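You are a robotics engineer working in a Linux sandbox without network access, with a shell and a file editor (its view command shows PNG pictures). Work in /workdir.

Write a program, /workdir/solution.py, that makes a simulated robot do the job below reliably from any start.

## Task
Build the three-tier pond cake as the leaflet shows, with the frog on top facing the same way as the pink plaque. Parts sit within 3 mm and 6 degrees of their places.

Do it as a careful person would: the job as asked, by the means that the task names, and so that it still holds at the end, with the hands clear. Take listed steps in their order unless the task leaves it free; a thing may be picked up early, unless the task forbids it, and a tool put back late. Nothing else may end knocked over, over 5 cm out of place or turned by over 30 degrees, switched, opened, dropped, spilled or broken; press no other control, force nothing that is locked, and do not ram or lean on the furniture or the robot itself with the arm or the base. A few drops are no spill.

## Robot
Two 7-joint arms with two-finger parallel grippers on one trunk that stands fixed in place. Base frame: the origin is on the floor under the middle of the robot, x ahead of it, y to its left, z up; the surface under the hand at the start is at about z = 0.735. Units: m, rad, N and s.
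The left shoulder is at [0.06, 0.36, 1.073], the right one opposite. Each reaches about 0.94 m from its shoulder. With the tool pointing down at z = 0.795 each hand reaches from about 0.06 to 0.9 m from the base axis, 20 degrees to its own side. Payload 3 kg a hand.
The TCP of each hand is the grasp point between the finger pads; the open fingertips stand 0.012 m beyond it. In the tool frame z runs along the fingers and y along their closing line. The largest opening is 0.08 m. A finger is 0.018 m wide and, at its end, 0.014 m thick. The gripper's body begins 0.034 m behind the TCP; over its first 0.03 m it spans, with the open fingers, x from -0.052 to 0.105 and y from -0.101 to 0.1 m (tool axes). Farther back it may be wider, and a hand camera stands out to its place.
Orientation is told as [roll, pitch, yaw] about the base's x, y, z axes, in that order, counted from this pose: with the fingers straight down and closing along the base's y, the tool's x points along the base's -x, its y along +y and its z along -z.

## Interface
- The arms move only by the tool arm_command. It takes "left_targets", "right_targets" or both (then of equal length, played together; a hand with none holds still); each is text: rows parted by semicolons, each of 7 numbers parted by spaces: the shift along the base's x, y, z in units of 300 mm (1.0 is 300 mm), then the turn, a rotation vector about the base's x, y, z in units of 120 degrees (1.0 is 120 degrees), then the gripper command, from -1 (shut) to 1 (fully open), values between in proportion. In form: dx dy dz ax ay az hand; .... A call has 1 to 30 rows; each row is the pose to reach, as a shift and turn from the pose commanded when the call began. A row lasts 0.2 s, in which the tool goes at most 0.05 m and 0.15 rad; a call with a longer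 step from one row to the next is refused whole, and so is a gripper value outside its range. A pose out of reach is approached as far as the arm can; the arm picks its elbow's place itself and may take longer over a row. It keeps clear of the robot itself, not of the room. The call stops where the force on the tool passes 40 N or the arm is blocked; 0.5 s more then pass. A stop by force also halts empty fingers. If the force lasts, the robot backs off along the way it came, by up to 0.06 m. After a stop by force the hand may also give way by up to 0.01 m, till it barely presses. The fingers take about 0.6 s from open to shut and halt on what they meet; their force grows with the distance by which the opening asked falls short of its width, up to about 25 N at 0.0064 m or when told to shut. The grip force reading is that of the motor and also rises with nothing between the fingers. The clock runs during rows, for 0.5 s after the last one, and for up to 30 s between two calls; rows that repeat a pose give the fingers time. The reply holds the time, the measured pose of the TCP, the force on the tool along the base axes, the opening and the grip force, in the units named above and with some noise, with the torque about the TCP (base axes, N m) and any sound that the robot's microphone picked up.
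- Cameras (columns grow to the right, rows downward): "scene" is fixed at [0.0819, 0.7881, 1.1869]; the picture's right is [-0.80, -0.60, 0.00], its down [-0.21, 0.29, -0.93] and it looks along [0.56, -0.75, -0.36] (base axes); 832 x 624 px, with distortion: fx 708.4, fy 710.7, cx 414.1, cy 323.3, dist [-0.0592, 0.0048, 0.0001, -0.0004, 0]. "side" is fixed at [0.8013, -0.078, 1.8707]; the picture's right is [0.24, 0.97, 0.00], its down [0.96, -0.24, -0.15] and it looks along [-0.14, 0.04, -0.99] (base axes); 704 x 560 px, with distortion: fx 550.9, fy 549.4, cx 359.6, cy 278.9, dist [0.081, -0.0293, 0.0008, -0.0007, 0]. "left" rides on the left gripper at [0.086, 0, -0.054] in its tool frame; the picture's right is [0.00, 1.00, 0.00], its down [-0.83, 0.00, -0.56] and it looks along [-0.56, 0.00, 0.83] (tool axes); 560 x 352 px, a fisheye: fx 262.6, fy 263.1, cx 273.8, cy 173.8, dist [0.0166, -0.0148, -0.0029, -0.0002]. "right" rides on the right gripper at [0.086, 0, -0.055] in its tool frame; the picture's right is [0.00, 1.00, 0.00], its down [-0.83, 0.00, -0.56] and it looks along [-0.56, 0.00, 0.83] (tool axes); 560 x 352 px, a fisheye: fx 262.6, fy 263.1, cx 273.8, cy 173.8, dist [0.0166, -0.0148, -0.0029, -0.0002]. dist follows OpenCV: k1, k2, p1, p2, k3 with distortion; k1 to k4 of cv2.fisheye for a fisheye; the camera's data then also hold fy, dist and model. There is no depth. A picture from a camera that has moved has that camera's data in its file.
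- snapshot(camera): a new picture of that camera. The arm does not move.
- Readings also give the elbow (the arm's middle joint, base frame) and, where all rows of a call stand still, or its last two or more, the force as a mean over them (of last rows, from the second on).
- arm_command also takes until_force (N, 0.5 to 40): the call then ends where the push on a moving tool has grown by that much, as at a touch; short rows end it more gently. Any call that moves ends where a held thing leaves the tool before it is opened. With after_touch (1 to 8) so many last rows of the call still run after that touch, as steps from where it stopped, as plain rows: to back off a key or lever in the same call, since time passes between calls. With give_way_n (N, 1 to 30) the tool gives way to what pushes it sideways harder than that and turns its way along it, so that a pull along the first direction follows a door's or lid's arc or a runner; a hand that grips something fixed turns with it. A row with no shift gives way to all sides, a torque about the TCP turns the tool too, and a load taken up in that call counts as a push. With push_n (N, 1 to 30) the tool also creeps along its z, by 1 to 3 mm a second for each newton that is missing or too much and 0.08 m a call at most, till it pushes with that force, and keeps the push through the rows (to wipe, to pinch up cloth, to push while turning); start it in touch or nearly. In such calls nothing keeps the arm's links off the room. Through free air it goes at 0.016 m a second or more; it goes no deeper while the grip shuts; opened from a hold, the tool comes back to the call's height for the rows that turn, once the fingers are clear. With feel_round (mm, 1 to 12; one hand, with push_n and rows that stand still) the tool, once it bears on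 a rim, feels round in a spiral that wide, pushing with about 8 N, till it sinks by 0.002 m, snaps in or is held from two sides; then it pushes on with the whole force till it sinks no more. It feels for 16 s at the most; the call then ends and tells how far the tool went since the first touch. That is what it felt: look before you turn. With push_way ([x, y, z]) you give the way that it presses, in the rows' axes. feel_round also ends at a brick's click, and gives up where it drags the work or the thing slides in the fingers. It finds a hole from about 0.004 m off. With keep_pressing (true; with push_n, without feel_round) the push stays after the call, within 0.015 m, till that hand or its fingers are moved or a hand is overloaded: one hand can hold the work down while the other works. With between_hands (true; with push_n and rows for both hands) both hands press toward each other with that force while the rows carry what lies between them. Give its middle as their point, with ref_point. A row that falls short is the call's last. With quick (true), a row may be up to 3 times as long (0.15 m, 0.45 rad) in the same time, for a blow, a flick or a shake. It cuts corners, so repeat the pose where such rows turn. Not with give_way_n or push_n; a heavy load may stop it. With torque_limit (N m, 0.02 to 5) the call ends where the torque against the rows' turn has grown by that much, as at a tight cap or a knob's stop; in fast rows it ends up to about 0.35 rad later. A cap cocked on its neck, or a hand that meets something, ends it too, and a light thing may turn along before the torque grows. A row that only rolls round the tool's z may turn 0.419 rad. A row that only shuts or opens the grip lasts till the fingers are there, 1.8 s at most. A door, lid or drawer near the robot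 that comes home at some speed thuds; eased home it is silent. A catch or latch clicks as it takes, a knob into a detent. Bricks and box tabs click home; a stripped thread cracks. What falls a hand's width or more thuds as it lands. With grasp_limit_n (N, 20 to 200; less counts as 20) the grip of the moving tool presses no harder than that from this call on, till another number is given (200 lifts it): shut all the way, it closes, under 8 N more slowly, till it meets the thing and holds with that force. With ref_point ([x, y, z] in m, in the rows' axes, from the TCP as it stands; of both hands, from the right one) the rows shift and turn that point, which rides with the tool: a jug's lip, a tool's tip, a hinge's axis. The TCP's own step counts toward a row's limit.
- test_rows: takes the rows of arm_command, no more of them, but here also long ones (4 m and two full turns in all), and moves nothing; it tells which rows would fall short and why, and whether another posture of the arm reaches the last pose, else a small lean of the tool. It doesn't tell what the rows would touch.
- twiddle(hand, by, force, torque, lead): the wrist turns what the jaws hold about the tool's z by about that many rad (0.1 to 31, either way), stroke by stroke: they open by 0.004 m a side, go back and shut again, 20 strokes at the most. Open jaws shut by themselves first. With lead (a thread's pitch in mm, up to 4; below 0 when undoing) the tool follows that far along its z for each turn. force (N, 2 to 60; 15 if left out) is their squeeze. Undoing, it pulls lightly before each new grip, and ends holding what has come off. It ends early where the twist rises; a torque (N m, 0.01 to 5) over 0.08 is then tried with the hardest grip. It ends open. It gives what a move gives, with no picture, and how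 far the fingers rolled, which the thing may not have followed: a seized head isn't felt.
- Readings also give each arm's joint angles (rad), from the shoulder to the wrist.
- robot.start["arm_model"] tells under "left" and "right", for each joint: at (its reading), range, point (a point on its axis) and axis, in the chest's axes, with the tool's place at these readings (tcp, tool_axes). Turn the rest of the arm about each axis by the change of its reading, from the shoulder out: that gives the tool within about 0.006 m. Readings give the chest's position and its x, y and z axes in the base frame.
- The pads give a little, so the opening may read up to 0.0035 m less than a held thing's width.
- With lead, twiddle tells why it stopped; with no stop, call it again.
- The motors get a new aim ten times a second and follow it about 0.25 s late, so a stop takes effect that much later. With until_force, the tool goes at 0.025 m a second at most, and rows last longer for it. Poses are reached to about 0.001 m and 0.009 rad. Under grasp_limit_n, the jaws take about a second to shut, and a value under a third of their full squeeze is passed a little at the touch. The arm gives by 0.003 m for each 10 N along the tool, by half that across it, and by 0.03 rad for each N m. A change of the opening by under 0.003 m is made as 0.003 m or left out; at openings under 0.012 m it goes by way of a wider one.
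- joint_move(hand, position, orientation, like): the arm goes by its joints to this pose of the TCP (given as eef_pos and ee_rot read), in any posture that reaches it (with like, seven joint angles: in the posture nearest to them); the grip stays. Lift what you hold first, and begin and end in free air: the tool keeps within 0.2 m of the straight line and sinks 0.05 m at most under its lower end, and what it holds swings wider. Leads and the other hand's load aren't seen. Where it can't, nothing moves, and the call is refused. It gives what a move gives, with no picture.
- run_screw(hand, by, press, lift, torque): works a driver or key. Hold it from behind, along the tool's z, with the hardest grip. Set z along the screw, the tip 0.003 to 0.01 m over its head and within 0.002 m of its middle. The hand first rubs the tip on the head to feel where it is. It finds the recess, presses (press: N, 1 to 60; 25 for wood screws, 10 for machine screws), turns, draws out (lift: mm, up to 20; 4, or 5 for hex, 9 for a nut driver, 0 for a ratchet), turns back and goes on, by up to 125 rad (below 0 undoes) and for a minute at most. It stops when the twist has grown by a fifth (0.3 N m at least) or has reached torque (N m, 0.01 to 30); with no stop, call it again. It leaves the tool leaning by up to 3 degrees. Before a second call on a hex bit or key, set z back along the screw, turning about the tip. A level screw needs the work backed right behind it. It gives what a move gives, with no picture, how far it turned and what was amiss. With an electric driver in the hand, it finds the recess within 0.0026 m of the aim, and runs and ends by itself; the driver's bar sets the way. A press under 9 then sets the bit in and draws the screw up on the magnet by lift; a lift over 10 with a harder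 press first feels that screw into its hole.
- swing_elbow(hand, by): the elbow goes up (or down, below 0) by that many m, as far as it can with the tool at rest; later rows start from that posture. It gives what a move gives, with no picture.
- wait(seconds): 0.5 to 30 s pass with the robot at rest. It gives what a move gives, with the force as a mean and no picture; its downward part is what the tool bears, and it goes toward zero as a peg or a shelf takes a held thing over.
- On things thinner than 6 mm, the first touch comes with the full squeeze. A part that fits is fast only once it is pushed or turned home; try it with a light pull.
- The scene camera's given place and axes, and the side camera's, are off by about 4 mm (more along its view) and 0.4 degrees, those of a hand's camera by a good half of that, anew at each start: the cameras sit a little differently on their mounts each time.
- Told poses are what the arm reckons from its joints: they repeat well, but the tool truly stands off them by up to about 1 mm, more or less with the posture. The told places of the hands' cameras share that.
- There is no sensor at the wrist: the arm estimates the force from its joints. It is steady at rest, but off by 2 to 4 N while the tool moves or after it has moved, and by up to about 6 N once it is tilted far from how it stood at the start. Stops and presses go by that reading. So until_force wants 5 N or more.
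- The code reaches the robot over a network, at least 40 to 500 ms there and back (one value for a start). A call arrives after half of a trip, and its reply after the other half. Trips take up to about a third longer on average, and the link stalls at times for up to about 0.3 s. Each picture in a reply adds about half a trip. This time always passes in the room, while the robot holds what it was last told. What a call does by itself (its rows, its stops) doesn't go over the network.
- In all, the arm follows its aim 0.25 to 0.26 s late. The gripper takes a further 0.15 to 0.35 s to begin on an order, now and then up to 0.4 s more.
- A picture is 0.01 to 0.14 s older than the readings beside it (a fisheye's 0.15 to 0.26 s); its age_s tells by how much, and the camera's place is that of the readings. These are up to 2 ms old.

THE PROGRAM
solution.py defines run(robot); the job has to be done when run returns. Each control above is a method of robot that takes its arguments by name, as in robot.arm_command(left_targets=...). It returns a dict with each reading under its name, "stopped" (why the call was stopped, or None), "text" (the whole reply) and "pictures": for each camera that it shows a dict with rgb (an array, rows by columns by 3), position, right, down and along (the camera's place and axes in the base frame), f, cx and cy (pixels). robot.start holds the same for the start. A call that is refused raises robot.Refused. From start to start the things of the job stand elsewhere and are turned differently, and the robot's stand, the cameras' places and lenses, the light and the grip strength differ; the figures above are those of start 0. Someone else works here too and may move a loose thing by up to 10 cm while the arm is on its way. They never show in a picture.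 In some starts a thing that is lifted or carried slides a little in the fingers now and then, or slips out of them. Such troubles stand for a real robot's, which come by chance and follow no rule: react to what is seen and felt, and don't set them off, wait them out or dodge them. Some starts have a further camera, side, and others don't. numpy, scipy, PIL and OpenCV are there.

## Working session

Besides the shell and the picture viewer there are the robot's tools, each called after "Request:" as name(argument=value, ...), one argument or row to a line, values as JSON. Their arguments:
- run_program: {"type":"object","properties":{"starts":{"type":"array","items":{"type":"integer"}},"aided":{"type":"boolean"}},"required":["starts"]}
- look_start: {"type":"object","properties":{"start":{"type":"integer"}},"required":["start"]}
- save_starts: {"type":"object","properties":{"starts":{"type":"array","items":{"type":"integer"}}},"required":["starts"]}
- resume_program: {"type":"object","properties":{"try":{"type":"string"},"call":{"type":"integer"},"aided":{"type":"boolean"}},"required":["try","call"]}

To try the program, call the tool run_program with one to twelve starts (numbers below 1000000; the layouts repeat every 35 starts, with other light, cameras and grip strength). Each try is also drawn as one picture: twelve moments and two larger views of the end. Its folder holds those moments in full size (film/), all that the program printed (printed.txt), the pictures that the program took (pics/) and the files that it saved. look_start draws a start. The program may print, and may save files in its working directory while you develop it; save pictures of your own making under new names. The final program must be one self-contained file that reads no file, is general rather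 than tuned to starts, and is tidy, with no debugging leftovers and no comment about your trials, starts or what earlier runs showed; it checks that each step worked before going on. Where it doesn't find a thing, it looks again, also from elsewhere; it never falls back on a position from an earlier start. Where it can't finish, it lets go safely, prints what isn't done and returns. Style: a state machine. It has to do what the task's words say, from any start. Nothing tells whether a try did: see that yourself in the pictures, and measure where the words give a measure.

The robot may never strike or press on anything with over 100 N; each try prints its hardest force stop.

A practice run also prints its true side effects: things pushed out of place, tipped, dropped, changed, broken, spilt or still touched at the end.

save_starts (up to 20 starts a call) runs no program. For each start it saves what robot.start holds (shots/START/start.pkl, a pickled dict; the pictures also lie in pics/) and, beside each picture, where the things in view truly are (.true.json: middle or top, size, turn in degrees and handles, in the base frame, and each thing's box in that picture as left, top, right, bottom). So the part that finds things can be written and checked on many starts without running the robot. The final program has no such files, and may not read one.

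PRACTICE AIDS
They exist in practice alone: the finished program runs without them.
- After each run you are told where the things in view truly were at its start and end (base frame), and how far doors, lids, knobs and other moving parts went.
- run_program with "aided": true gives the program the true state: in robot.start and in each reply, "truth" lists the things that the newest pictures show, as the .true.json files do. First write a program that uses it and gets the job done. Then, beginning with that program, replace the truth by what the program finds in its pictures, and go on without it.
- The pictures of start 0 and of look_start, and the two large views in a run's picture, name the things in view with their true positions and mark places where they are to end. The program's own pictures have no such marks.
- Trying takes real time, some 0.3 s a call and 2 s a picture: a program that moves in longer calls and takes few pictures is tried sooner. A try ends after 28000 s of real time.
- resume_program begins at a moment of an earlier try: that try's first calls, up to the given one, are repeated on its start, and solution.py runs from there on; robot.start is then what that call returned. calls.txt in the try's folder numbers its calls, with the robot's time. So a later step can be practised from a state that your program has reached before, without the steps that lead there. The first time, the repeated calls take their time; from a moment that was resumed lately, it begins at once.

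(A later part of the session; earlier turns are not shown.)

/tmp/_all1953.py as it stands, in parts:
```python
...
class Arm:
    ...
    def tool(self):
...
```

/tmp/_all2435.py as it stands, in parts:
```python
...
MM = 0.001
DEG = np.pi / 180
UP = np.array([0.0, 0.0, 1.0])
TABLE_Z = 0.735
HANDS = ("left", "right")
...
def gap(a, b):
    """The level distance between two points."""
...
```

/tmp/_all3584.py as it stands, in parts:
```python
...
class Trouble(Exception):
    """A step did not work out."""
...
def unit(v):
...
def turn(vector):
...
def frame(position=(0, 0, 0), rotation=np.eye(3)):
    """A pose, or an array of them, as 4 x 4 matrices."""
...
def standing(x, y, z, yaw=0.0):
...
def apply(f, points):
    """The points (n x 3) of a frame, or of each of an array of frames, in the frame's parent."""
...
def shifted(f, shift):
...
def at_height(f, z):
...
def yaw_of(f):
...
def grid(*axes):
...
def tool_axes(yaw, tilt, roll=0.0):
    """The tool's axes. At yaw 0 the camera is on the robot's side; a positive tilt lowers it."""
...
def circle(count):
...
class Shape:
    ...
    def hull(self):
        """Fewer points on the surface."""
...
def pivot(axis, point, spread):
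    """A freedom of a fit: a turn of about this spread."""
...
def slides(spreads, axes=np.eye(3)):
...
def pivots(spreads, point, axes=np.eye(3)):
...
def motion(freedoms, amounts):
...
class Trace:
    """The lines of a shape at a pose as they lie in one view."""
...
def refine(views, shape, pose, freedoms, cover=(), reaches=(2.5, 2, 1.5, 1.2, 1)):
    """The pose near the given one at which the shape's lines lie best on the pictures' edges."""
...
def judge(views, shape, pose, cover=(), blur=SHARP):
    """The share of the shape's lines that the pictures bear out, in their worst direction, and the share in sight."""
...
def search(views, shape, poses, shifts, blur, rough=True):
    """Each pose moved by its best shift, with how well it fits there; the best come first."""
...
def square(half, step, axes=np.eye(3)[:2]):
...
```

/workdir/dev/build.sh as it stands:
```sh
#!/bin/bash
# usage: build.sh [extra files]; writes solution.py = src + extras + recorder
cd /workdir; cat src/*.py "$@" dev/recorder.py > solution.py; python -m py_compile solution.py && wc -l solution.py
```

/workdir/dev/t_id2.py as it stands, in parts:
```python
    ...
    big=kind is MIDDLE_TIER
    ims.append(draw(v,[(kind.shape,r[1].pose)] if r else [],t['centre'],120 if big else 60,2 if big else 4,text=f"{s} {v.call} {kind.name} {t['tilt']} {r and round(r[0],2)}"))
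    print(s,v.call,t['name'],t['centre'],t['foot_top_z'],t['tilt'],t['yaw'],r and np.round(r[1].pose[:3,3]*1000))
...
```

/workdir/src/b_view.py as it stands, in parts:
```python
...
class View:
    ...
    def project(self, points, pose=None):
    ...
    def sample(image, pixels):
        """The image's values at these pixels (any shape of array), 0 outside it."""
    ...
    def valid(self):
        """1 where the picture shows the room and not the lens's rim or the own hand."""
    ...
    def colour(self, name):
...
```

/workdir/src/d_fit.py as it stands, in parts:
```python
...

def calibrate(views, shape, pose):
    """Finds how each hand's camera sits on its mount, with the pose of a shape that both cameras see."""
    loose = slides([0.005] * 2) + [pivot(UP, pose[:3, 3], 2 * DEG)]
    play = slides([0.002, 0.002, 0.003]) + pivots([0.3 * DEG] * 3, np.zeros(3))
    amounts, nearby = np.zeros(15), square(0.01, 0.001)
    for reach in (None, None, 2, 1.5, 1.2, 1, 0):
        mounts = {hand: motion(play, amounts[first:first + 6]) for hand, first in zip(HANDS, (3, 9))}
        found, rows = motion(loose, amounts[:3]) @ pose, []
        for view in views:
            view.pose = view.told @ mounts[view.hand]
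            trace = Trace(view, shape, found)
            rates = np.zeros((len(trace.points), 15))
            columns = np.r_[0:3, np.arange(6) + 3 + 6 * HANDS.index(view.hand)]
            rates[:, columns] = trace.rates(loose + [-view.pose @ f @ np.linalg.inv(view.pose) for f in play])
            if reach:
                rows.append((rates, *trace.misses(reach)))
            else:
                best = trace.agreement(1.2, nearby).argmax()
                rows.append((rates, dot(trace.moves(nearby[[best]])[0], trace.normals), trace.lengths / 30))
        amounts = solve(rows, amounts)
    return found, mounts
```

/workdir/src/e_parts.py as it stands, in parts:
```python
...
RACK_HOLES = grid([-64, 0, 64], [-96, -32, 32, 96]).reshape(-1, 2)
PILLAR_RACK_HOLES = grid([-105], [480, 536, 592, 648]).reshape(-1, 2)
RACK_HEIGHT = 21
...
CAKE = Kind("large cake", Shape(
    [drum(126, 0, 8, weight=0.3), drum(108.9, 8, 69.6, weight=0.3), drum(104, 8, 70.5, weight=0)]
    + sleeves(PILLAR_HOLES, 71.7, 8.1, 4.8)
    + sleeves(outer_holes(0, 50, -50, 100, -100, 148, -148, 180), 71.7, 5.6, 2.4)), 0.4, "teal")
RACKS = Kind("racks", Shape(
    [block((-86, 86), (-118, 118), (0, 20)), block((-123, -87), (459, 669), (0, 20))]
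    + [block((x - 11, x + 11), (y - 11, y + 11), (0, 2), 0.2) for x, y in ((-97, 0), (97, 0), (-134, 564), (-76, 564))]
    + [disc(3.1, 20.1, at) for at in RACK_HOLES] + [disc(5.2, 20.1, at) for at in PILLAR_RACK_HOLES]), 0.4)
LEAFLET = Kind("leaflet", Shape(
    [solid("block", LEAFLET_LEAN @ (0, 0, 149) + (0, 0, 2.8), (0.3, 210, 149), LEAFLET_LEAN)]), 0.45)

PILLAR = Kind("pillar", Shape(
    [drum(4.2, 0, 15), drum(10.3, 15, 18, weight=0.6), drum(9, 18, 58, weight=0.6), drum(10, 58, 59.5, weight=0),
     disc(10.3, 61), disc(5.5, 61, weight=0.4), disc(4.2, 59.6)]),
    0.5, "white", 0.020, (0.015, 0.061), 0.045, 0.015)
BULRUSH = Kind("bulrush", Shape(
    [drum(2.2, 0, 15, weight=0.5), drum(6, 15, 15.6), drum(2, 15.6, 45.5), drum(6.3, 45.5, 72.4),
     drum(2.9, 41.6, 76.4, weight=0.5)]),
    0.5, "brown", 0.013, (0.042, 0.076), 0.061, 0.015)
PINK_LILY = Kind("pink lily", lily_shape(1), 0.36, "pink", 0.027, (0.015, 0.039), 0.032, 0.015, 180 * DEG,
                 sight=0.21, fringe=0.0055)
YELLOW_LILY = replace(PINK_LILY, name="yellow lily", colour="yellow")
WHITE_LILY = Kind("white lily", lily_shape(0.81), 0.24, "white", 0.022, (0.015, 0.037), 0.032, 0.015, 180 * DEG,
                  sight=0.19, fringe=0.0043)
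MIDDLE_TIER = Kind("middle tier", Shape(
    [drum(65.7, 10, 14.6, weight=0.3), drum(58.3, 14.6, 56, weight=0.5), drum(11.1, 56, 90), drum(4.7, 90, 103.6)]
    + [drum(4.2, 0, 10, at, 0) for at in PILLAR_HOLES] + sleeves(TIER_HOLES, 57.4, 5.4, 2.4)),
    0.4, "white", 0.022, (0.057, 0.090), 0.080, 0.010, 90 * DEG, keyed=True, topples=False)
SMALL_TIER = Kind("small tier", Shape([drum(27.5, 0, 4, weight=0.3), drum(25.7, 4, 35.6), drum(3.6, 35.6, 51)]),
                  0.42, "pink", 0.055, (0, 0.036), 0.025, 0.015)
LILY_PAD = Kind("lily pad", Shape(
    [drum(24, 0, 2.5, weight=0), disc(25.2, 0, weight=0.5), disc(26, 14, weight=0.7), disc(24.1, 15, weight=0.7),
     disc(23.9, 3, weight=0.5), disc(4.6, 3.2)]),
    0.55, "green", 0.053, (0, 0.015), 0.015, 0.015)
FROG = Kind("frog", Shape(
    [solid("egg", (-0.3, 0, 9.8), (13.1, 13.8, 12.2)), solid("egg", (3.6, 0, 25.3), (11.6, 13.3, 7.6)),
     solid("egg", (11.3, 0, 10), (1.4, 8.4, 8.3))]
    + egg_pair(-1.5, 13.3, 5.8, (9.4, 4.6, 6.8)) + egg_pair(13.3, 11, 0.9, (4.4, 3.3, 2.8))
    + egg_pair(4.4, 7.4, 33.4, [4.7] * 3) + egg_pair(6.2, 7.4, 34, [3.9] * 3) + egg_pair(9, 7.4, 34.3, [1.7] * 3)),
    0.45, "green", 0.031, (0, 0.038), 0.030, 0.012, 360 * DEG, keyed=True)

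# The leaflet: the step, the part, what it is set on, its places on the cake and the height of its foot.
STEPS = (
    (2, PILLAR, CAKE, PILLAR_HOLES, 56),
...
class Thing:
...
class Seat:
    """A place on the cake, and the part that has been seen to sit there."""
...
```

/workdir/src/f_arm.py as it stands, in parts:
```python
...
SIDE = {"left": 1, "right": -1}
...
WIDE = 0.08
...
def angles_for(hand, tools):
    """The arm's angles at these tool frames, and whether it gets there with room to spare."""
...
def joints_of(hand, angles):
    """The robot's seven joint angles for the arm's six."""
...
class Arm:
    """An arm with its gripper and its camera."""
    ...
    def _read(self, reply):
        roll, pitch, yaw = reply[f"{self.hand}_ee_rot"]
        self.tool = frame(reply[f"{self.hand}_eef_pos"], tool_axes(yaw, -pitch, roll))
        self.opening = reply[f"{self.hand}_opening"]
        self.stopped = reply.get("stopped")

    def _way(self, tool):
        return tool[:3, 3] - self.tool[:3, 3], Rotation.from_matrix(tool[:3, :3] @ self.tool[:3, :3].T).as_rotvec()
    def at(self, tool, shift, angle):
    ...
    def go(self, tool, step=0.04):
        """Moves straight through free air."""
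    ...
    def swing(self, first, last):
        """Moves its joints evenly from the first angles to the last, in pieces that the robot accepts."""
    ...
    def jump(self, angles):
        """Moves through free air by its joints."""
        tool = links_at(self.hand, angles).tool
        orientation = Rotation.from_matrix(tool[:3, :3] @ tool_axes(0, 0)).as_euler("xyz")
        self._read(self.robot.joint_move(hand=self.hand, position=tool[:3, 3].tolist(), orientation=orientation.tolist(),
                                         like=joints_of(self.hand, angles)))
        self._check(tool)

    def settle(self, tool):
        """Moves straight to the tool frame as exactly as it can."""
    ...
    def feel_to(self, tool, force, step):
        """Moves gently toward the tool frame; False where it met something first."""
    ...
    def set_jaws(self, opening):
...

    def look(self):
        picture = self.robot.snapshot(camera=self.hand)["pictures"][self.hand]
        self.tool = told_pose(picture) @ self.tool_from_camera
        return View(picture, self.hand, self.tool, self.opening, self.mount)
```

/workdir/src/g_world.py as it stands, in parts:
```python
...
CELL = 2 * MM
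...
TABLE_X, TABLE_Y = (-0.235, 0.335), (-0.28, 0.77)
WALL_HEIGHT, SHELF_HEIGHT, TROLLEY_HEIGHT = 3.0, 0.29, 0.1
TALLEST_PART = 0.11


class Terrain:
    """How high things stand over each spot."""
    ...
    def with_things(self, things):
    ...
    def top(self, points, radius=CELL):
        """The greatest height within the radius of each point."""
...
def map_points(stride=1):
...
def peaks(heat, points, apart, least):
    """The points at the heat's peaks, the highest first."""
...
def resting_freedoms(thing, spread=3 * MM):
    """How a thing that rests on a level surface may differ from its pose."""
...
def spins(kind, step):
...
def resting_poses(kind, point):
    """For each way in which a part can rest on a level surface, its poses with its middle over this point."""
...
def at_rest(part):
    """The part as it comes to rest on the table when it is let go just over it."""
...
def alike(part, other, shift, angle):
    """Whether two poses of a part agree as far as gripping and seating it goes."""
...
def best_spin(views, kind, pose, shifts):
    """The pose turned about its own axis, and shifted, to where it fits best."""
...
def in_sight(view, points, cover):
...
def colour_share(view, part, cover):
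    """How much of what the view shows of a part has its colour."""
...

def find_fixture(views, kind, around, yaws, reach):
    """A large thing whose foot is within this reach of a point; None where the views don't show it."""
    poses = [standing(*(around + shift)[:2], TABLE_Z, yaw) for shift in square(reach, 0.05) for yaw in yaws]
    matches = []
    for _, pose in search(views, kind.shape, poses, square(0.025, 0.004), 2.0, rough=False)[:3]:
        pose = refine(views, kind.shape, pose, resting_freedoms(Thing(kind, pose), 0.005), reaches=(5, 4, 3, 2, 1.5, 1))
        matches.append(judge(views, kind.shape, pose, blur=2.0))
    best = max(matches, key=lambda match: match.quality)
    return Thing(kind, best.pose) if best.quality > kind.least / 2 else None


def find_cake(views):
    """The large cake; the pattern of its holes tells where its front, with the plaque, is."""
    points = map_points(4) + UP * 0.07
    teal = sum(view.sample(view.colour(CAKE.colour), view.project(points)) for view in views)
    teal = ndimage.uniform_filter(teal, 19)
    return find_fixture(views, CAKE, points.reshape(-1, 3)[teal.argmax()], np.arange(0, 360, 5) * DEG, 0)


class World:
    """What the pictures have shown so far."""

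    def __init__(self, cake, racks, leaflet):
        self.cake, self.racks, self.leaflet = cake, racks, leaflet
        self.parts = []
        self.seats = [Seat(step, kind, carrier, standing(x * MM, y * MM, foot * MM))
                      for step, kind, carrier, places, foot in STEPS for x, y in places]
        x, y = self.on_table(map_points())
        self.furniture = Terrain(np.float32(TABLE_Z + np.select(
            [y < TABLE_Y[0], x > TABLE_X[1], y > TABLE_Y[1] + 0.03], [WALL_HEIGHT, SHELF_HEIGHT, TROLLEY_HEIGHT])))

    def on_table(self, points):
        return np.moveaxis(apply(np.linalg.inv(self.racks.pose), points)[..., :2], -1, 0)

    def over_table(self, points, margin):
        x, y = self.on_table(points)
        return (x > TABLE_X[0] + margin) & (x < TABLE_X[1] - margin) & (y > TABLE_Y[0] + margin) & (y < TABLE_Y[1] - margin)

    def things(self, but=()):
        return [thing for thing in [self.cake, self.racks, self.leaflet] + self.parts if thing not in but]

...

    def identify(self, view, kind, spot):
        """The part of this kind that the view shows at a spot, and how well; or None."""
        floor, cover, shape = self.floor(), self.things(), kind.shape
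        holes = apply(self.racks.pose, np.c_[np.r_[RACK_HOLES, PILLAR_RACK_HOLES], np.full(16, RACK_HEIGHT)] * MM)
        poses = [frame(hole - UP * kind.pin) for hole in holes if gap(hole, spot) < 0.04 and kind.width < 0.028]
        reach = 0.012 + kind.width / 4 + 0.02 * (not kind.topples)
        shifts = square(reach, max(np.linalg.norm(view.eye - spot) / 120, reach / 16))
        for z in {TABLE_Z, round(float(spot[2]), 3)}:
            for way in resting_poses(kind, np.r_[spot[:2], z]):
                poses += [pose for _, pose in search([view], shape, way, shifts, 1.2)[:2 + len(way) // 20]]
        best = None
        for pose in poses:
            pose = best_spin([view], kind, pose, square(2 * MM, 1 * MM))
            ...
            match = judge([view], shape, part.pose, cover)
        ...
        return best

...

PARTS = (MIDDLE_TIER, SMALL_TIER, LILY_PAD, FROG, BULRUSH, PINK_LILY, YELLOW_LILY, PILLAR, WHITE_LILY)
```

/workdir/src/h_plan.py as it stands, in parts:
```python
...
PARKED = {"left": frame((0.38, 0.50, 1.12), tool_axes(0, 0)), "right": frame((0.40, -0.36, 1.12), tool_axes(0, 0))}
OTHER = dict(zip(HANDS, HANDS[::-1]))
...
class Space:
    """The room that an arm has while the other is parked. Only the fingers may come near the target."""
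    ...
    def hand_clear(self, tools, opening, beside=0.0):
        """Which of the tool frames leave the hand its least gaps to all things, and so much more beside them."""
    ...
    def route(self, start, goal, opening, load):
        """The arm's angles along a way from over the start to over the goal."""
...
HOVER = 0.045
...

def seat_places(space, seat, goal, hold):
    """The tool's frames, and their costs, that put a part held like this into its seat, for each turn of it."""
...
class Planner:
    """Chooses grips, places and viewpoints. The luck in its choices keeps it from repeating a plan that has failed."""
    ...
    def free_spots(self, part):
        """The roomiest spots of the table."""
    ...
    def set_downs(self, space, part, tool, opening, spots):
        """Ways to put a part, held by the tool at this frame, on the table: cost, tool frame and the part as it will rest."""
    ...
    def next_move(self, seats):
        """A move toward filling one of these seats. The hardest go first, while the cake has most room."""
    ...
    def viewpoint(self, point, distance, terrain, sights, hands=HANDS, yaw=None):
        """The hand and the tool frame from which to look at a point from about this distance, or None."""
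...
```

```bash
cd /workdir; python - <<'E'
p='/workdir/src/f_arm.py'; s=open(p).read()
s=s.replace('''        self.stopped = reply.get("stopped")
''','''        self.stopped = reply.get("stopped")
        self.still = True
''')
s=s.replace('''                                         like=joints_of(self.hand, angles)))
''','''                                         like=joints_of(self.hand, angles)))
        self.still = False
''')
s=s.replace('''    def look(self):
''','''    def look(self):
        if not self.still:
            self._read(self.robot.wait(seconds=0.5))
''')
open(p,'w').write(s)

p='/workdir/src/g_world.py'; s=open(p).read()
old=s[s.index('def find_fixture('):]
new='''def find_fixture(views, kind, around, yaws, reach):
    """A large thing whose foot is within this reach of a point; None where the views don't show it."""
    poses = [standing(*(around + shift)[:2], TABLE_Z, yaw) for shift in square(reach, 0.05) for yaw in yaws]
    matches = []
    for _, pose in search(views, kind.shape, poses, square(0.025, 0.004), 2.0, rough=False)[:3]:
        pose = refine(views, kind.shape, pose, resting_freedoms(Thing(kind, pose), 0.005), reaches=(5, 4, 3, 2, 1.5, 1))
        matches.append(judge(views, kind.shape, pose, blur=2.0))
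    best = max(matches, key=lambda match: match.quality)
    return Thing(kind, best.pose) if best.quality > kind.least else None


def find_cake(views):
    """The large cake, as far as views from afar tell how it stands."""
    points = map_points(4) + UP * 0.07
    teal = sum(view.sample(view.colour(CAKE.colour), view.project(points)) for view in views)
    teal = ndimage.uniform_filter(teal, 19)
    return find_fixture(views, CAKE, points.reshape(-1, 3)[teal.argmax()], np.arange(0, 360, 15) * DEG, 0)


def turn_cake(views, pose):
    """The cake's pose by the pattern of its holes, which tells where its front with the plaque is."""
    def fits(yaw):
        return [search([view], CAKE.shape, [standing(*pose[:3, 3], yaw)], square(0.014, 0.002), 1.5, rough=False)[0]
                for view in views]

    best = max((fits(yaw) for yaw in np.arange(0, 360, 4) * DEG), key=lambda found: sum(score for score, _ in found))
    return np.median([found for _, found in best], 0)


def find_in_hand(view, part, firm, cover):
    """Where a held part is. It has its known pose, at least in the firm direction, unless it has clearly slid."""
    kind, tcp, axes = part.kind, view.tool[:3, 3], view.tool[:3, :3]
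    spin = pivot(part.pose[:3, 2], part.middle, 4 * DEG)
    snug = (slides([0.7 * MM, 0.7 * MM, 0.1 * MM], np.c_[np.cross(axes[:, 1], firm), axes[:, 1], firm])
            + pivots([0.3 * DEG, 0.6 * DEG, 0.3 * DEG], tcp, axes) + [spin])
    loose = slides([3 * MM, 0.7 * MM, 3 * MM], axes) + pivots([0.5 * DEG, 6 * DEG, 0.5 * DEG], tcp, axes) + [spin]
    leaned = [motion([pivot(axes[:, 1], tcp, DEG)], [lean]) @ part.pose for lean in range(-20, 21, 5)]
    slid = search([view], kind.shape, leaned, square(0.012, 1 * MM, axes.T[::2]), 1.2, rough=False)[0][1]
    same, moved = (judge([view], kind.shape, refine([view], kind.shape, pose, freedoms, cover), cover)
                   for pose, freedoms in ((part.pose, snug), (slid, loose)))
    return moved if moved.quality > 1.15 * same.quality + 0.05 else same


class World:
    """What the pictures have shown so far."""

    def __init__(self, cake, racks, leaflet):
        self.cake, self.racks, self.leaflet = cake, racks, leaflet
        self.parts = []
        self.seats = [Seat(step, kind, carrier, standing(x * MM, y * MM, foot * MM))
                      for step, kind, carrier, places, foot in STEPS for x, y in places]
        self._furnish()

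    def _furnish(self):
        x, y = self.on_table(map_points())
        self.furniture = Terrain(np.float32(TABLE_Z + np.select(
            [y < TABLE_Y[0], x > TABLE_X[1], y > TABLE_Y[1] + 0.03], [WALL_HEIGHT, SHELF_HEIGHT, TROLLEY_HEIGHT])))

    def refit_fixtures(self, views):
        for thing in (self.racks, self.leaflet):
            thing.pose = refine(views, thing.kind.shape, thing.pose, resting_freedoms(thing), [self.cake], (4, 3, 2, 1.5, 1))
        self._furnish()

    def on_table(self, points):
        return np.moveaxis(apply(np.linalg.inv(self.racks.pose), points)[..., :2], -1, 0)

    def over_table(self, points, margin):
        x, y = self.on_table(points)
        return (x > TABLE_X[0] + margin) & (x < TABLE_X[1] - margin) & (y > TABLE_Y[0] + margin) & (y < TABLE_Y[1] - margin)

    def raster(self, rows, columns):
        """Points on the floor all over the table in front of the leaflet, in a winding order."""
        x, y = ((np.arange(count) + 0.5) / count * (last - first) + first
                for count, (first, last) in ((rows, (TABLE_X[0], TABLE_X[1] - 0.05)), (columns, TABLE_Y)))
        points = apply(self.racks.pose, grid(y, x, [0])[:, :, 0][..., [1, 0, 2]])
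        points[1::2] = points[1::2, ::-1]
        points[..., 2] = self.floor().top(points)
        return points.reshape(-1, 3)[self.terrain().top(points).ravel() < points[..., 2].ravel() + 0.07]

    def things(self, but=()):
        return [thing for thing in [self.cake, self.racks, self.leaflet] + self.parts if thing not in but]

    def terrain(self, but=()):
        return self.furniture.with_things(self.things(but))

    def terrain_unseen(self):
        """The terrain if the missing parts may stand anywhere."""
        tallest = max((kind.shape.hull[:, 2].max() + 6 * MM for kind in PARTS if self.missing(kind)), default=0)
        return Terrain(np.maximum(self.terrain().spread[0], np.float32(TABLE_Z + tallest)))

    def floor(self):
        """The surfaces on which a loose part may rest."""
        return self.furniture.with_things([self.racks, self.cake] + [part for part in self.parts if part.kind is MIDDLE_TIER])

    def seated(self):
        return [seat.part for seat in self.seats if seat.part]

    def loose(self, kind):
        return [part for part in self.parts if part.kind is kind and part not in self.seated()]

    def missing(self, kind):
        return sum(seat.kind is kind for seat in self.seats) - sum(part.kind is kind for part in self.parts)

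    def seat_pose(self, seat):
        return self.cake.pose @ seat.place

    def in_seat(self, seat, pose):
        """The right pose in a seat that is nearest to the given one."""
        right = self.seat_pose(seat)
        spin = yaw_of(np.linalg.inv(right) @ pose)
        return right @ standing(0, 0, 0, round(spin / seat.kind.repeat) * seat.kind.repeat if seat.kind.keyed else spin)

    def carrier(self, seat):
        return next((thing for thing in [self.cake] + self.seated() if thing.kind is seat.carrier), None)

    def open_seats(self):
        """The seats of the first step that isn't done, once all parts that sit right have been counted in."""
        for seat in self.seats:
            for part in self.loose(seat.kind) if self.carrier(seat) else ():
                right = Thing(seat.kind, self.in_seat(seat, part.pose))
                if not seat.part and alike(part, right, SEATED_SHIFT, SEATED_TURN):
                    seat.part, part.pose = part, right.pose
        empty = [seat for seat in self.seats if not seat.part]
        return [seat for seat in empty if seat.step == empty[0].step]

    def forget(self, part):
        self.parts.remove(part)
        for seat in self.seats:
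            if seat.part is part:
                seat.part = None

    def shows(self, view, thing):
        """Whether the view would show enough of the thing to tell if it is there."""
        return judge([view], thing.kind.shape, thing.pose, self.things(but=[thing])).shown > 0.3

    def confirm(self, view, part, reach):
        """Where the view shows a part that should be within this reach of its known pose."""
        kind, cover = part.kind, self.things(but=[part])
        turned = [part.pose @ standing(0, 0, 0, spin) for spin in spins(kind, 15 * DEG)]
        pose = search([view], kind.shape, turned, square(reach, 1 * MM), 1.2)[0][1]
        pose = best_spin([view], kind, pose, square(1.5 * MM, 0.75 * MM))
        return judge([view], kind.shape, refine([view], kind.shape, pose, resting_freedoms(Thing(kind, pose)), cover), cover)

    def refit_cake(self, view, carrier):
        """Moves the cake, with all that sits on it, to where the view shows this carrier; False if it isn't there."""
        shape, cover = carrier.kind.shape, self.things(but=[carrier])
        if judge([view], shape, carrier.pose, cover).shown < 0.15:
            return True
        freedoms = slides([1 * MM, 1 * MM, 0.2 * MM]) + [pivot(UP, carrier.middle, 0.3 * DEG)]
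        starts = carrier.pose, search([view], shape, [carrier.pose], square(5 * MM, 1 * MM), 1.2, rough=False)[0][1]
        near, far = (judge([view], shape, refine([view], shape, pose, freedoms, cover), cover) for pose in starts)
        match = far if far.quality > near.quality + 0.1 else near
        if match.quality < carrier.kind.least / 2:
            return False
        change = match.pose @ np.linalg.inv(carrier.pose)
        for thing in [self.cake] + self.seated():
            thing.pose = at_height(change @ thing.pose, thing.pose[2, 3])
        return True

    def _unexplained(self, view):
        """A mask of the pixels that show no known thing, but for the bare tops of the racks and the cake."""
        mask = view.valid.copy()

        def fill(pose, points, value):
            cv2.fillConvexPoly(mask, cv2.convexHull(np.round(view.project(apply(pose, points))).astype(np.int32)), value)

        fill(self.cake.pose, CAKE.shape.hull, 0)
        fill(self.cake.pose, circle(36)[0] * 0.104 + UP * 0.07, 1)
        for thing in (self.cake, self.racks):
            for pixel in Trace(view, thing.kind.shape, thing.pose).pixels:
                cv2.circle(mask, np.round(pixel).astype(int), 4, 0, -1)
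        for thing in [self.leaflet] + self.parts:
            fill(thing.pose, thing.kind.shape.hull, 0)
        return mask * view.valid

    def spots(self, views, kind):
        """The places on the floor where the views show something new of a part's colour, the likeliest first."""
        points = map_points(2)
        points[..., 2] = self.floor().top(points)
        usable = self.over_table(points, 0.005) & (points[..., 2] < TABLE_Z + 0.2)
        lifted = points[usable] + UP * (0.025 if kind.topples and kind is not BULRUSH else 0.8 * kind.grip)
        total, weights = 0, 0.1
        for view in views:
            free, pixels = self._unexplained(view), view.project(lifted)
            cue = view.colour(kind.colour) * (3 * view.busy if kind.colour == "white" else 1)
            weight = view.sample(free, pixels) * (0.25 / np.linalg.norm(lifted - view.eye, axis=-1)) ** 4
            total, weights = total + weight * view.sample(cue, pixels), weights + weight
        heat = np.zeros(usable.shape)
        heat[usable] = total / weights
        heat = ndimage.gaussian_filter(heat, max(kind.width, 0.02) / (8 * CELL)) * usable
        return list(itertools.islice(peaks(heat, points, max(0.025, 0.6 * kind.width), 0.06), 25))

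    def clear_views(self, views, spot, distance):
        """The views that show the room over a spot from within this distance, the nearest first."""
        room = spot + UP * 0.02 + square(0.014, 0.014)
        near = sorted(views, key=lambda view: np.linalg.norm(view.eye - spot))
        return [view for view in near if np.linalg.norm(view.eye - spot - UP * 0.02) < distance
                and in_sight(view, room, [self.cake, self.leaflet] + self.parts).mean() > 0.8]

    def taken(self, spot):
        return any(gap(part.middle, spot) < part.kind.width / 2 + 0.004 and abs(part.middle[2] - spot[2]) < 0.06
                   for part in self.parts)

    def holes(self, kind):
        """The poses of a part in the racks' holes and in the free seats."""
        tops = np.c_[np.r_[RACK_HOLES, PILLAR_RACK_HOLES], np.full(16, RACK_HEIGHT)] * MM
        in_racks = [frame(top - UP * kind.pin) for top in apply(self.racks.pose, tops) if kind.body[0] >= kind.pin]
        return in_racks + [self.seat_pose(seat) for seat in self.seats if seat.kind is kind and not seat.part]

    def identify(self, view, kind, spot, but=()):
        """The best match for a part of this kind near a spot, however it rests."""
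        floor, cover, shape = self.floor(), self.things(but), kind.shape
        in_holes = [pose for pose in self.holes(kind) if gap(pose[:3, 3], spot) < 0.04]
        poses, reach = list(in_holes), 0.012 + kind.width / 4 + 0.02 * (not kind.topples)
        shifts = square(reach, max(np.linalg.norm(view.eye - spot) / 120, reach / 16))
        for z in {TABLE_Z, round(float(spot[2]), 3)}:
            for way in resting_poses(kind, np.r_[spot[:2], z]):
                poses += [pose for _, pose in search([view], shape, way, shifts, 1.2)[:2 + len(way) // 20]]
        best = Match(None, 0, 0)
        for index, pose in enumerate(poses):
            pose = best_spin([view], kind, pose, square(2 * MM, 1 * MM))
            part = Thing(kind, refine([view], shape, pose, resting_freedoms(Thing(kind, pose)), cover))
            match = judge([view], shape, part.pose, cover)
            in_hole = index < len(in_holes) and gap(part.pose[:3, 3], in_holes[index][:3, 3]) < 4 * MM
            match = match._replace(quality=match.quality * (1.1 if in_hole else 1 if part.upright else 0.92))
            if (match.shown > 0.4 and match.quality > best.quality and (in_hole or rests_on(floor, part))
                    and colour_share(view, part, cover) > 0.4
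                    and not any(overlap(part, other) for other in self.parts if other not in but)):
                best = match
        return best


def rests_on(floor, part):
    """Whether the part neither floats over the floor nor is sunk in it."""
    points = apply(part.pose, part.kind.shape.hull)
    over = points[:, 2] - floor.top(points)
    return over.min() < 5 * MM and np.mean(over < -4 * MM) < 0.15


def overlap(part, other):
    """Whether the two would take up the same room."""
    middle, radius = part.kind.shape.ball
    points = apply(other.pose, other.kind.shape.hull)
    return np.linalg.norm(points - apply(part.pose, middle[None]), axis=1).min() < 0.4 * min(radius, part.kind.width)
'''
s=s.replace(old,new)
s=s.replace("TALLEST_PART = 0.11\n","SEATED_SHIFT, SEATED_TURN = 2.8 * MM, 4 * DEG\n")
open(p,'w').write(s)
p='/workdir/src/e_parts.py'; s=open(p).read()
s=s.replace('''
# The leaflet: the step''','''PARTS = (MIDDLE_TIER, SMALL_TIER, LILY_PAD, FROG, BULRUSH, PINK_LILY, YELLOW_LILY, PILLAR, WHITE_LILY)

# The leaflet: the step''')
s=s.replace('71.7, 5.6, 2.4)), 0.4, "teal")','71.7, 5.6, 2.4)), 0.25, "teal")').replace("PILLAR_RACK_HOLES]), 0.4)","PILLAR_RACK_HOLES]), 0.3)").replace("LEAFLET_LEAN)]), 0.45)","LEAFLET_LEAN)]), 0.4)")
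open(p,'w').write(s)
E
cat > src/i_job.py <<'E'


# ---------------------------------------------------------------- the job

# Where the hands look from at first, and where they look from next if that doesn't show all.
OVERVIEWS = (((0.42, 0.26), (0.42, -0.33)), ((0.56, 0.14), (0.56, -0.22)), ((0.36, 0.14), (0.36, -0.22)))
# The rounds of a search: the rows and columns of its raster over the table, and the distance to look from.
SEARCHES = ((2, 4, 0.27), (6, 12, 0.24), (7, 14, 0.16))
# Where to try again, in millimetres along and across the camera's view, when a pin has met the rim.
PECKS = ((0, 0), (0, 0), (2, 0), (-2, 0), (0, 2), (0, -2), (4, 0), (-4, 0), (2.5, 2.5), (-2.5, -2.5), (2.5, -2.5), (-2.5, 2.5))
MOST_SETBACKS, MOST_PLANS = 25, 120


class Job:
    """The state machine. Each state is a method that returns the next one."""

    def __init__(self, robot):
        self.robot = robot
        self.arms = {hand: Arm(robot, hand) for hand in HANDS}
        self.arm = self.arms["left"]
        self.world = self.move = None
        self.grip = self.firm = None     # a held part's pose in the tool's frame, and the direction in which that is sure
        self.clues = []                  # where parts were last known to be before they went missing
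        self.plans = self.setbacks = self.setbacks_in_a_row = self.pecks = 0

    def run(self):
        state = self.orient
        while state:
            try:
                state = state()
            except (Trouble, self.robot.Refused) as trouble:
                print(f"Setback: {trouble}")
                self.setbacks += 1
                self.setbacks_in_a_row += 1
                state = self.recover if self.setbacks <= MOST_SETBACKS + 3 else self.report

    # ---- what the states have in common

    @property
    def planner(self):
        return Planner(self.world, self.arms, 0.6 * self.setbacks_in_a_row, self.setbacks)

    def travel(self, hand, goal, terrain, opening=None):
        """Parks the other arm, then takes this one up, across and down to the goal."""
        if not self.arms[OTHER[hand]].at(PARKED[OTHER[hand]], 0.02, 0.2):
            self._follow_route(OTHER[hand], PARKED[OTHER[hand]], terrain, None)
        self._follow_route(hand, goal, terrain, opening)

    def _follow_route(self, hand, goal, terrain, opening):
        arm = self.arm = self.arms[hand]
        load = np.zeros((0, 3)) if self.grip is None else apply(self.grip, self.move.part.kind.shape.hull)
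        (start, _), angles = Space(hand, terrain).route(arm.tool, goal, max(arm.opening, opening or 0), load)
        arm.go(start)
        for leg in zip(angles, angles[1:]):
            arm.swing(*leg)
        if opening and abs(opening - arm.asked) > 1 * MM:
            arm.set_jaws(opening)
        arm.go(goal)

    def look_at(self, point, distance, but=(), **wishes):
        """A list with a new view of the point from about this distance; empty if no camera gets there."""
        terrain = self.world.terrain_unseen()
        found = self.planner.viewpoint(point, distance, terrain, self.world.terrain(but), **wishes)
        if found:
            self.travel(*found, terrain, WIDE)
        return [self.arm.look()] if found else []

    def lose(self, part):
        print(f"The {part.kind.name} is not where it should be.")
        self.clues.append(part.middle)
        self.world.forget(part)
        return self.survey

    def held(self):
        """The held part, at its present pose."""
        self.move.part.pose = self.arm.tool @ self.grip
        if self.arm.opening < 0.3 * self.move.part.kind.width:
            raise Trouble(f"the {self.move.part.kind.name} has slipped out")
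        return self.move.part

    def over_seat(self, height):
        """The tool frame that holds the part's foot so high over the rim of its seat."""
        goal = self.world.in_seat(self.move.seat, self.move.place @ self.grip)
        return shifted(goal @ np.linalg.inv(self.grip), UP * (self.move.part.kind.pin + height))

    # ---- finding things

    def orient(self):
        """Finds the cake, the racks and the leaflet from high up."""
        views = []
        for places in OVERVIEWS:
            for arm, (x, y) in zip(self.arms.values(), places):
                arm.jump(angles_for(arm.hand, frame((x, y, 1.12), tool_axes(0, 0)))[0])
                views.append(arm.look())
            cake = find_cake(views)
            racks = cake and find_fixture(views, RACKS, cake.pose[:3, 3] + (0, -0.285, 0), [0], 0.05)
            leaflet = racks and find_fixture(views, LEAFLET, racks.pose[:3, 3] + (0.19, 0.03, 0), np.arange(-20, 21, 4) * DEG, 0.05)
            if leaflet:
                self.world = World(cake, racks, leaflet)
                return self.calibrate
        raise Trouble("the cake, the racks and the leaflet are not all in sight")

    def calibrate(self):
        """Looks at the cake from all round, which tells how it stands and how the cameras sit on the hands."""
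        cake = self.world.cake
        views = [view for hand in HANDS for yaw in (60, -30, -130)
                 for view in self.look_at(cake.pose[:3, 3] + UP * 0.075, 0.175, hands=[hand], yaw=SIDE[hand] * yaw * DEG)]
        if len(views) > 3:
            pose, mounts = calibrate(views, CAKE.shape, turn_cake(views[::2], cake.pose))
            if all(judge([view], CAKE.shape, pose).quality > CAKE.least for view in views):
                cake.pose = pose
                for hand, arm in self.arms.items():
                    arm.mount = mounts[hand]
                return self.survey
        self.world = None
        raise Trouble("the close views of the cake don't agree")

    def survey(self):
        """Looks for the parts that are missing: first where they were last, then ever more closely all over the table."""
        world, views = self.world, []
        clues = [np.r_[clue[:2], world.floor().top(clue)] for clue in self.clues]
        rounds = [(clues, 0.22)] * bool(clues) + [(world.raster(rows, columns), far) for rows, columns, far in SEARCHES]
        for points, distance in rounds:
            if not any(map(world.missing, PARTS)):
                break
            for point in points:
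                if not world.clear_views(views, point, 1.2 * distance if len(points) > 10 else 0.8 * distance):
                    views += self.look_at(point + UP * 0.02, distance)
            if not world.parts:
                world.refit_fixtures(views)
            for kind in PARTS:
                self._search(views, kind)
        self.clues = []
        return self.plan

    def _search(self, views, kind):
        world, doubtful = self.world, []
        for spot in world.spots(views, kind) if world.missing(kind) else ():
            if world.missing(kind) and not world.taken(spot):
                match = self._examine(views, kind, spot)
                if match.quality > 1.25 * kind.least:
                    world.parts.append(Thing(kind, match.pose))
                elif match.quality > kind.least:
                    doubtful.append(match)
        for match in sorted(doubtful, key=lambda match: -match.quality):
            part = Thing(kind, match.pose)
            if world.missing(kind) and not any(overlap(part, other) for other in world.parts):
                world.parts.append(part)

    def _examine(self, views, kind, spot):
        """The best match for a part at a spot. It looks from nearer where the views so far leave a doubt."""
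        world, best = self.world, Match(None, 0, 0)
        for view in world.clear_views(views, spot, kind.sight)[:1]:
            best = world.identify(view, kind, spot)
            if best.quality < 0.55 * kind.least:
                return best
            spot = np.r_[Thing(kind, best.pose).middle[:2], spot[2]]
            best = max(best, world.identify(view, kind, spot), key=lambda match: match.quality)
        if best.quality < 1.25 * kind.least and not world.clear_views(views, spot, 0.165):
            for view in self.look_at(spot + UP * 0.025, 0.14 if kind.topples else 0.2):
                views.append(view)
                best = world.identify(view, kind, spot)
        return best

    # ---- moving one part

    def plan(self):
        seats = self.world.open_seats()
        if not seats:
            return self.inspect
        self.plans += 1
        self.move = self.planner.next_move(seats) if self.plans < MOST_PLANS else None
        if not self.move:
            print(f"Step {seats[0].step} can't be done: a part is missing or can't be got at.")
            return self.finish
        return self.approach

    def approach(self):
        """Goes over the part and sees that it still lies as planned."""
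        world, move, part = self.world, self.move, self.move.part
        self.travel(move.hand, shifted(move.pick, UP * HOVER), world.terrain(), move.opening)
        view, planned = self.arm.look(), Thing(part.kind, part.pose)
        if world.shows(view, part):
            same = world.confirm(view, part, 6 * MM)
            other = world.identify(view, part.kind, np.r_[part.middle[:2], world.floor().top(part.middle)], but=[part])
            match = other if other.quality > same.quality * 1.15 else same
            if match.quality < 0.8 * part.kind.least:
                return self.lose(part)
            part.pose = match.pose
        if not alike(part, planned, 5 * MM, 10 * DEG):
            return self.plan
        move.pick = follow(move.pick, planned, part)
        return self.grasp

    def grasp(self):
        """Lowers the open jaws round the part, looks once more and shuts them."""
        world, arm, move, part = self.world, self.arm, self.move, self.move.part
        arm.go(shifted(move.pick, UP * HOVER))
        if not arm.feel_to(move.pick, 9, 5 * MM):
            raise Trouble(f"the hand met something on its way down to the {part.kind.name}")
        arm.settle(move.pick)
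        view, planned = arm.look(), Thing(part.kind, part.pose)
        if world.shows(view, part):
            match = world.confirm(view, part, 4 * MM)
            if match.quality < 0.6 * part.kind.least:
                raise Trouble(f"the {part.kind.name} is not between the fingers")
            part.pose = match.pose
        if not alike(part, planned, 1.5 * MM, 5 * DEG):
            arm.settle(follow(move.pick, planned, part))
        arm.set_jaws(0)
        if arm.opening < 0.3 * part.kind.width or move.seat and abs(arm.opening - part.kind.width) > 6 * MM:
            raise Trouble(f"the jaws did not shut rightly on the {part.kind.name}")
        self.grip, self.firm = np.linalg.inv(arm.tool) @ part.pose, arm.tool[2, :3]
        if move.seat:
            self.grip = centred(self.grip, part.kind)
        return self.carry

    def carry(self):
        move = self.move
        goal = self.over_seat(0.022) if move.seat else shifted(move.place, UP * 0.02)
        self.travel(move.hand, goal, self.world.terrain(but=[move.part]))
        self.held()
        self.pecks = 0
        return self.align if move.seat else self.put_down

    def align(self):
        """Measures the part and its seat in one picture and brings the one just over the other."""
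        world, arm, move = self.world, self.arm, self.move
        for _ in range(4):
            view, part = arm.look(), self.held()
            match = find_in_hand(view, part, arm.tool[:3, :3] @ self.firm, world.things(but=[part]))
            if match.quality > 0.5 * part.kind.least:
                part.pose, self.grip = match.pose, np.linalg.inv(arm.tool) @ match.pose
            if not world.refit_cake(view, world.carrier(move.seat)):
                raise Trouble(f"the {move.seat.carrier.name} is not where it should be")
            goal = self.over_seat(4 * MM)
            if not Space(move.hand, world.terrain(but=[part])).hand_clear(self.over_seat(-part.kind.pin / 2)[None], move.opening)[0]:
                raise Trouble(f"the {part.kind.name} is held so that the hand would hit the cake")
            if arm.at(goal, 1.5 * MM, 0.03):
                break
            arm.go(at_height(goal, max(goal[2, 3], arm.tool[2, 3] - 0.003)))
            arm.settle(goal)
        return self.insert

    def insert(self):
        """Lowers the part by feel. On the rim it lifts it again, for another look or a try close by."""
        arm, move, pin = self.arm, self.move, self.move.part.kind.pin
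        along, across = np.multiply(PECKS[self.pecks], MM)
        aside = along * np.cross(arm.tool[:3, 1], UP) + across * arm.tool[:3, 1]
        arm.settle(shifted(self.over_seat(3 * MM), aside))
        arm.feel_to(shifted(self.over_seat(-pin - 1.5 * MM), aside), 6, 2 * MM)
        left = self.held().pose[2, 3] - self.world.seat_pose(move.seat)[2, 3]
        if left < pin / 2:
            return self.release
        self.pecks += 1
        if abs(left - pin) > 2 * MM:
            self.grip = np.linalg.inv(arm.tool) @ shifted(move.part.pose, UP * (pin - left))
            self.firm = arm.tool[2, :3]
        arm.go(shifted(arm.tool, UP * 5 * MM))
        if self.pecks == len(PECKS):
            raise Trouble(f"the {move.part.kind.name} does not go into its seat")
        return self.align if self.pecks % 6 == 1 else self.insert

    def put_down(self):
        self.arm.feel_to(self.move.place, 6, 3 * MM)
        return self.release

    def release(self):
        arm, move, part = self.arm, self.move, self.held()
        arm.set_jaws(move.opening)
        self.grip = None
        part.pose = self.world.in_seat(move.seat, part.pose) if move.seat else at_rest(part).pose
        arm.go(shifted(arm.tool, UP * HOVER), 0.015)
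        return self.verify if move.seat else self.plan

    def verify(self):
        """Sees that the part has stayed in its seat."""
        world, seat, part = self.world, self.move.seat, self.move.part
        match = self._seen_seated(self.arm.look(), seat, part)
        if not match or not alike(Thing(part.kind, match.pose), part, SEATED_SHIFT, SEATED_TURN):
            for view in self.look_at(part.middle, 0.15, but=[part], yaw=yaw_of(self.arm.tool) + np.pi / 2):
                match = self._seen_seated(view, seat, part)
        if not match:
            return self.lose(part)
        part.pose = match.pose
        world.open_seats()
        if seat.part is not part:
            raise Trouble(f"the {part.kind.name} does not sit right")
        self.setbacks_in_a_row = 0
        return self.plan

    def _seen_seated(self, view, seat, part):
        world = self.world
        world.refit_cake(view, world.carrier(seat))
        part.pose = world.in_seat(seat, part.pose)
        match = world.confirm(view, part, 4 * MM)
        return match if match.quality > 0.7 * part.kind.least and match.shown > 0.2 else None

    # ---- trouble, and the end

    def recover(self):
        """Gets the hand empty and clear, and then looks at things anew."""
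        arm = self.arm
        if self.grip is not None and arm.opening > 0.3 * self.move.part.kind.width:
            return self.unload
        if self.world:
            arm.set_jaws(self.move.opening if self.move and arm.asked == 0 else arm.asked)
            arm.go(at_height(arm.tool, max(arm.tool[2, 3], min(arm.tool[2, 3] + 0.06, 1.05))))
        if self.grip is not None:
            self.grip = None
            self.lose(self.move.part)
        if self.setbacks >= MOST_SETBACKS:
            return self.finish
        return self.survey if self.world else self.orient

    def unload(self):
        """Plans to put the held part on the table."""
        arm, part = self.arm, self.held()
        space, planner = Space(arm.hand, self.world.terrain(but=[part])), self.planner
        for cost, place, _ in planner.set_downs(space, part, arm.tool, self.move.opening, planner.free_spots(part)):
            self.move = replace(self.move, place=place, seat=None)
            return self.carry
        raise Trouble(f"there is no room to put the {part.kind.name} down")

    def inspect(self):
        return self.finish

    def finish(self):
        if self.world:
            self.travel(self.arm.hand, PARKED[self.arm.hand], self.world.terrain_unseen())
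        return self.report

    def report(self):
        empty = [f"{seat.kind.name} (step {seat.step})" for seat in self.world.seats if not seat.part] if self.world else ["all"]
        print("Not done: " + ", ".join(empty) + "." if empty else "The pond cake is built.")


def run(robot):
    Job(robot).run()
E
python - <<'E'
p='/workdir/src/h_plan.py'; s=open(p).read()
s=s.replace('''def seat_places(''','''def follow(tool, planned, part):
    """The tool frame moved along with a part from its planned pose to its present one."""
    column = 2 if part.lying else 0
    before, after = (np.arctan2(thing.pose[1, column], thing.pose[0, column]) for thing in (planned, part))
    rotation = turn(UP * (after - before) * (part.lying or part.kind.keyed))
    return frame(part.middle + rotation @ (tool[:3, 3] - planned.middle), rotation @ tool[:3, :3])


def centred(grip, kind):
    """A part's pose in the tool's frame once the jaws have pushed its axis into their middle plane."""
    axis, point = grip[:3, 2], grip[:3, 3] + kind.grip * grip[:3, 2]
    rotation = turn(np.cross(axis, unit(axis * (1, 0, 1)))) @ grip[:3, :3]
    return frame(point * (1, 0, 1) - kind.grip * rotation[:, 2], rotation)


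def seat_places(''')
open(p,'w').write(s)
E
cat > dev/trace.py <<'E'


# ---- development only: prints what the states measure
_T0 = [0]
_now = lambda job: next((l[2]["t"] for l in reversed(job.robot.log) if "t" in l[2]), 0)
import time as _tm


def _fmt(pose):
    return f"{np.round(pose[:3, 3] * 1000, 1).tolist()} ax {np.round(pose[:3, 2], 2).tolist()} yaw {yaw_of(pose) / DEG:.0f}"


def _wrap_state(name):
    inner = getattr(Job, name)

    def state(self):
        self.robot.tag = (name, self.move and self.move.part.kind.name)
        extra = ""
        if name == "approach":
            m = self.move
            extra = (f"{m.part.kind.name} {m.hand} cost {m.cost:.1f} {_fmt(m.part.pose)} tilt {np.degrees(np.arcsin(-m.pick[2, 0])):.0f}"
                     f"/{np.degrees(np.arcsin(-m.place[2, 0])):.0f} -> {m.seat and np.round(m.seat.place[:2, 3] * 1000).tolist()}")
        print(f"[{len(self.robot.log) - 1} t{_now(self):.0f} cpu{_tm.process_time():.0f}] {name} {extra}")
        try:
            return inner(self)
        finally:
            if name == "insert" and self.grip is not None:
                print(f"    left {((self.arm.tool @ self.grip)[2, 3] - self.world.seat_pose(self.move.seat)[2, 3]) * 1000:.1f} pecks {self.pecks}")
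            if name == "grasp":
                print(f"    opening {self.arm.opening * 1000:.1f}")
            if name in ("survey", "calibrate") and self.world:
                import pickle
                pickle.dump(([(t.kind.name, t.pose) for t in self.world.things()], {h: a.mount for h, a in self.arms.items()}), open(f"world_{len(self.robot.log)}.pkl", "wb"))
    state.__name__ = name
    setattr(Job, name, state)


for _n in "orient calibrate survey plan approach grasp carry align insert put_down release verify recover unload inspect finish".split():
    _wrap_state(_n)
_CALL = [None]


def _spy(owner, name, text):
    inner = getattr(owner, name) if owner else globals()[name]

    def spy(*a, **k):
        before = text(None, *a, **k)
        r = inner(*a, **k)
        print("   ", name, text((r, before), *a, **k))
        return r
    setattr(owner, name, spy) if owner else globals().__setitem__(name, spy)


def _d(a, b, kind):
    A, B = Thing(kind, a), Thing(kind, b)
    return f"d {np.round((A.middle - B.middle) * 1000, 1).tolist()} foot {np.round((a - b)[:3, 3] * 1000, 1).tolist()} lean {np.degrees(np.arccos(np.clip(a[:3, 2] @ b[:3, 2], -1, 1))):.1f} spin {yaw_of(np.linalg.inv(b) @ a) / DEG:.0f}"


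_spy(World, "confirm", lambda r, w, v, part, reach: r and f"{part.kind.name} q {r[0].quality:.2f} shown {r[0].shown:.2f} {_d(r[0].pose, part.pose, part.kind)}")
_spy(World, "identify", lambda r, w, v, kind, spot, but=(): r and f"{kind.name} at {np.round(spot * 1000).tolist()} from {np.linalg.norm(v.eye - spot) * 1000:.0f} v{v.number} q {r[0].quality:.2f} " + (_fmt(r[0].pose) if r[0].pose is not None else ""))
_spy(World, "refit_cake", lambda r, w, v, c: c.pose if r is None else f"{c.kind.name} {r[0]} {_d(c.pose, r[1], c.kind)} q %.2f shown %.2f" % judge([v], c.kind.shape, c.pose, w.things(but=[c]))[1:])
_spy(None, "find_in_hand", lambda r, v, part, firm, cover: r and f"q {r[0].quality:.2f} shown {r[0].shown:.2f} {_d(r[0].pose, part.pose, part.kind)}")
_spy(None, "find_fixture", lambda r, views, kind, *a: r and f"{kind.name} " + (f"{_fmt(r[0].pose)} q {judge(views, kind.shape, r[0].pose, blur=2.0).quality:.2f}" if r[0] else "None"))
_spy(None, "calibrate", lambda r, views, *a: r and f"{_fmt(r[0][0])} q {[round(float(judge([v], CAKE.shape, r[0][0]).quality), 2) for v in views]}")
_look = Arm.look


def _numbered_look(self):
    view = _look(self)
    view.number = len(self.robot.log) - 1
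    job = _JOB[0]
    self.robot.log[-1][2]["state"] = dict(mount=self.mount, things=job.world and [(t.kind.name, t.pose.copy()) for t in job.world.things()],
                                          grip=job.grip, firm=job.firm, seat=job.move and job.move.seat and job.world.seat_pose(job.move.seat),
                                          part=job.move and job.world and job.move.part in job.world.things() and job.world.things().index(job.move.part))
    return view


Arm.look = _numbered_look
_JOB = [None]
_init = Job.__init__


def _job_init(self, robot):
    _JOB[0] = self
    _init(self, robot)


Job.__init__ = _job_init
E
cat > dev/survey_only.py <<'E'


def _stop(self):
    for t in self.world.parts: print("PART", t.kind.name, _fmt(t.pose))
    print("MISSING", {k.name: self.world.missing(k) for k in PARTS if self.world.missing(k)})
    return self.finish
Job.plan = _stop
E
dev/build.sh dev/trace.py dev/survey_only.py
```

```text
1949 solution.py
```

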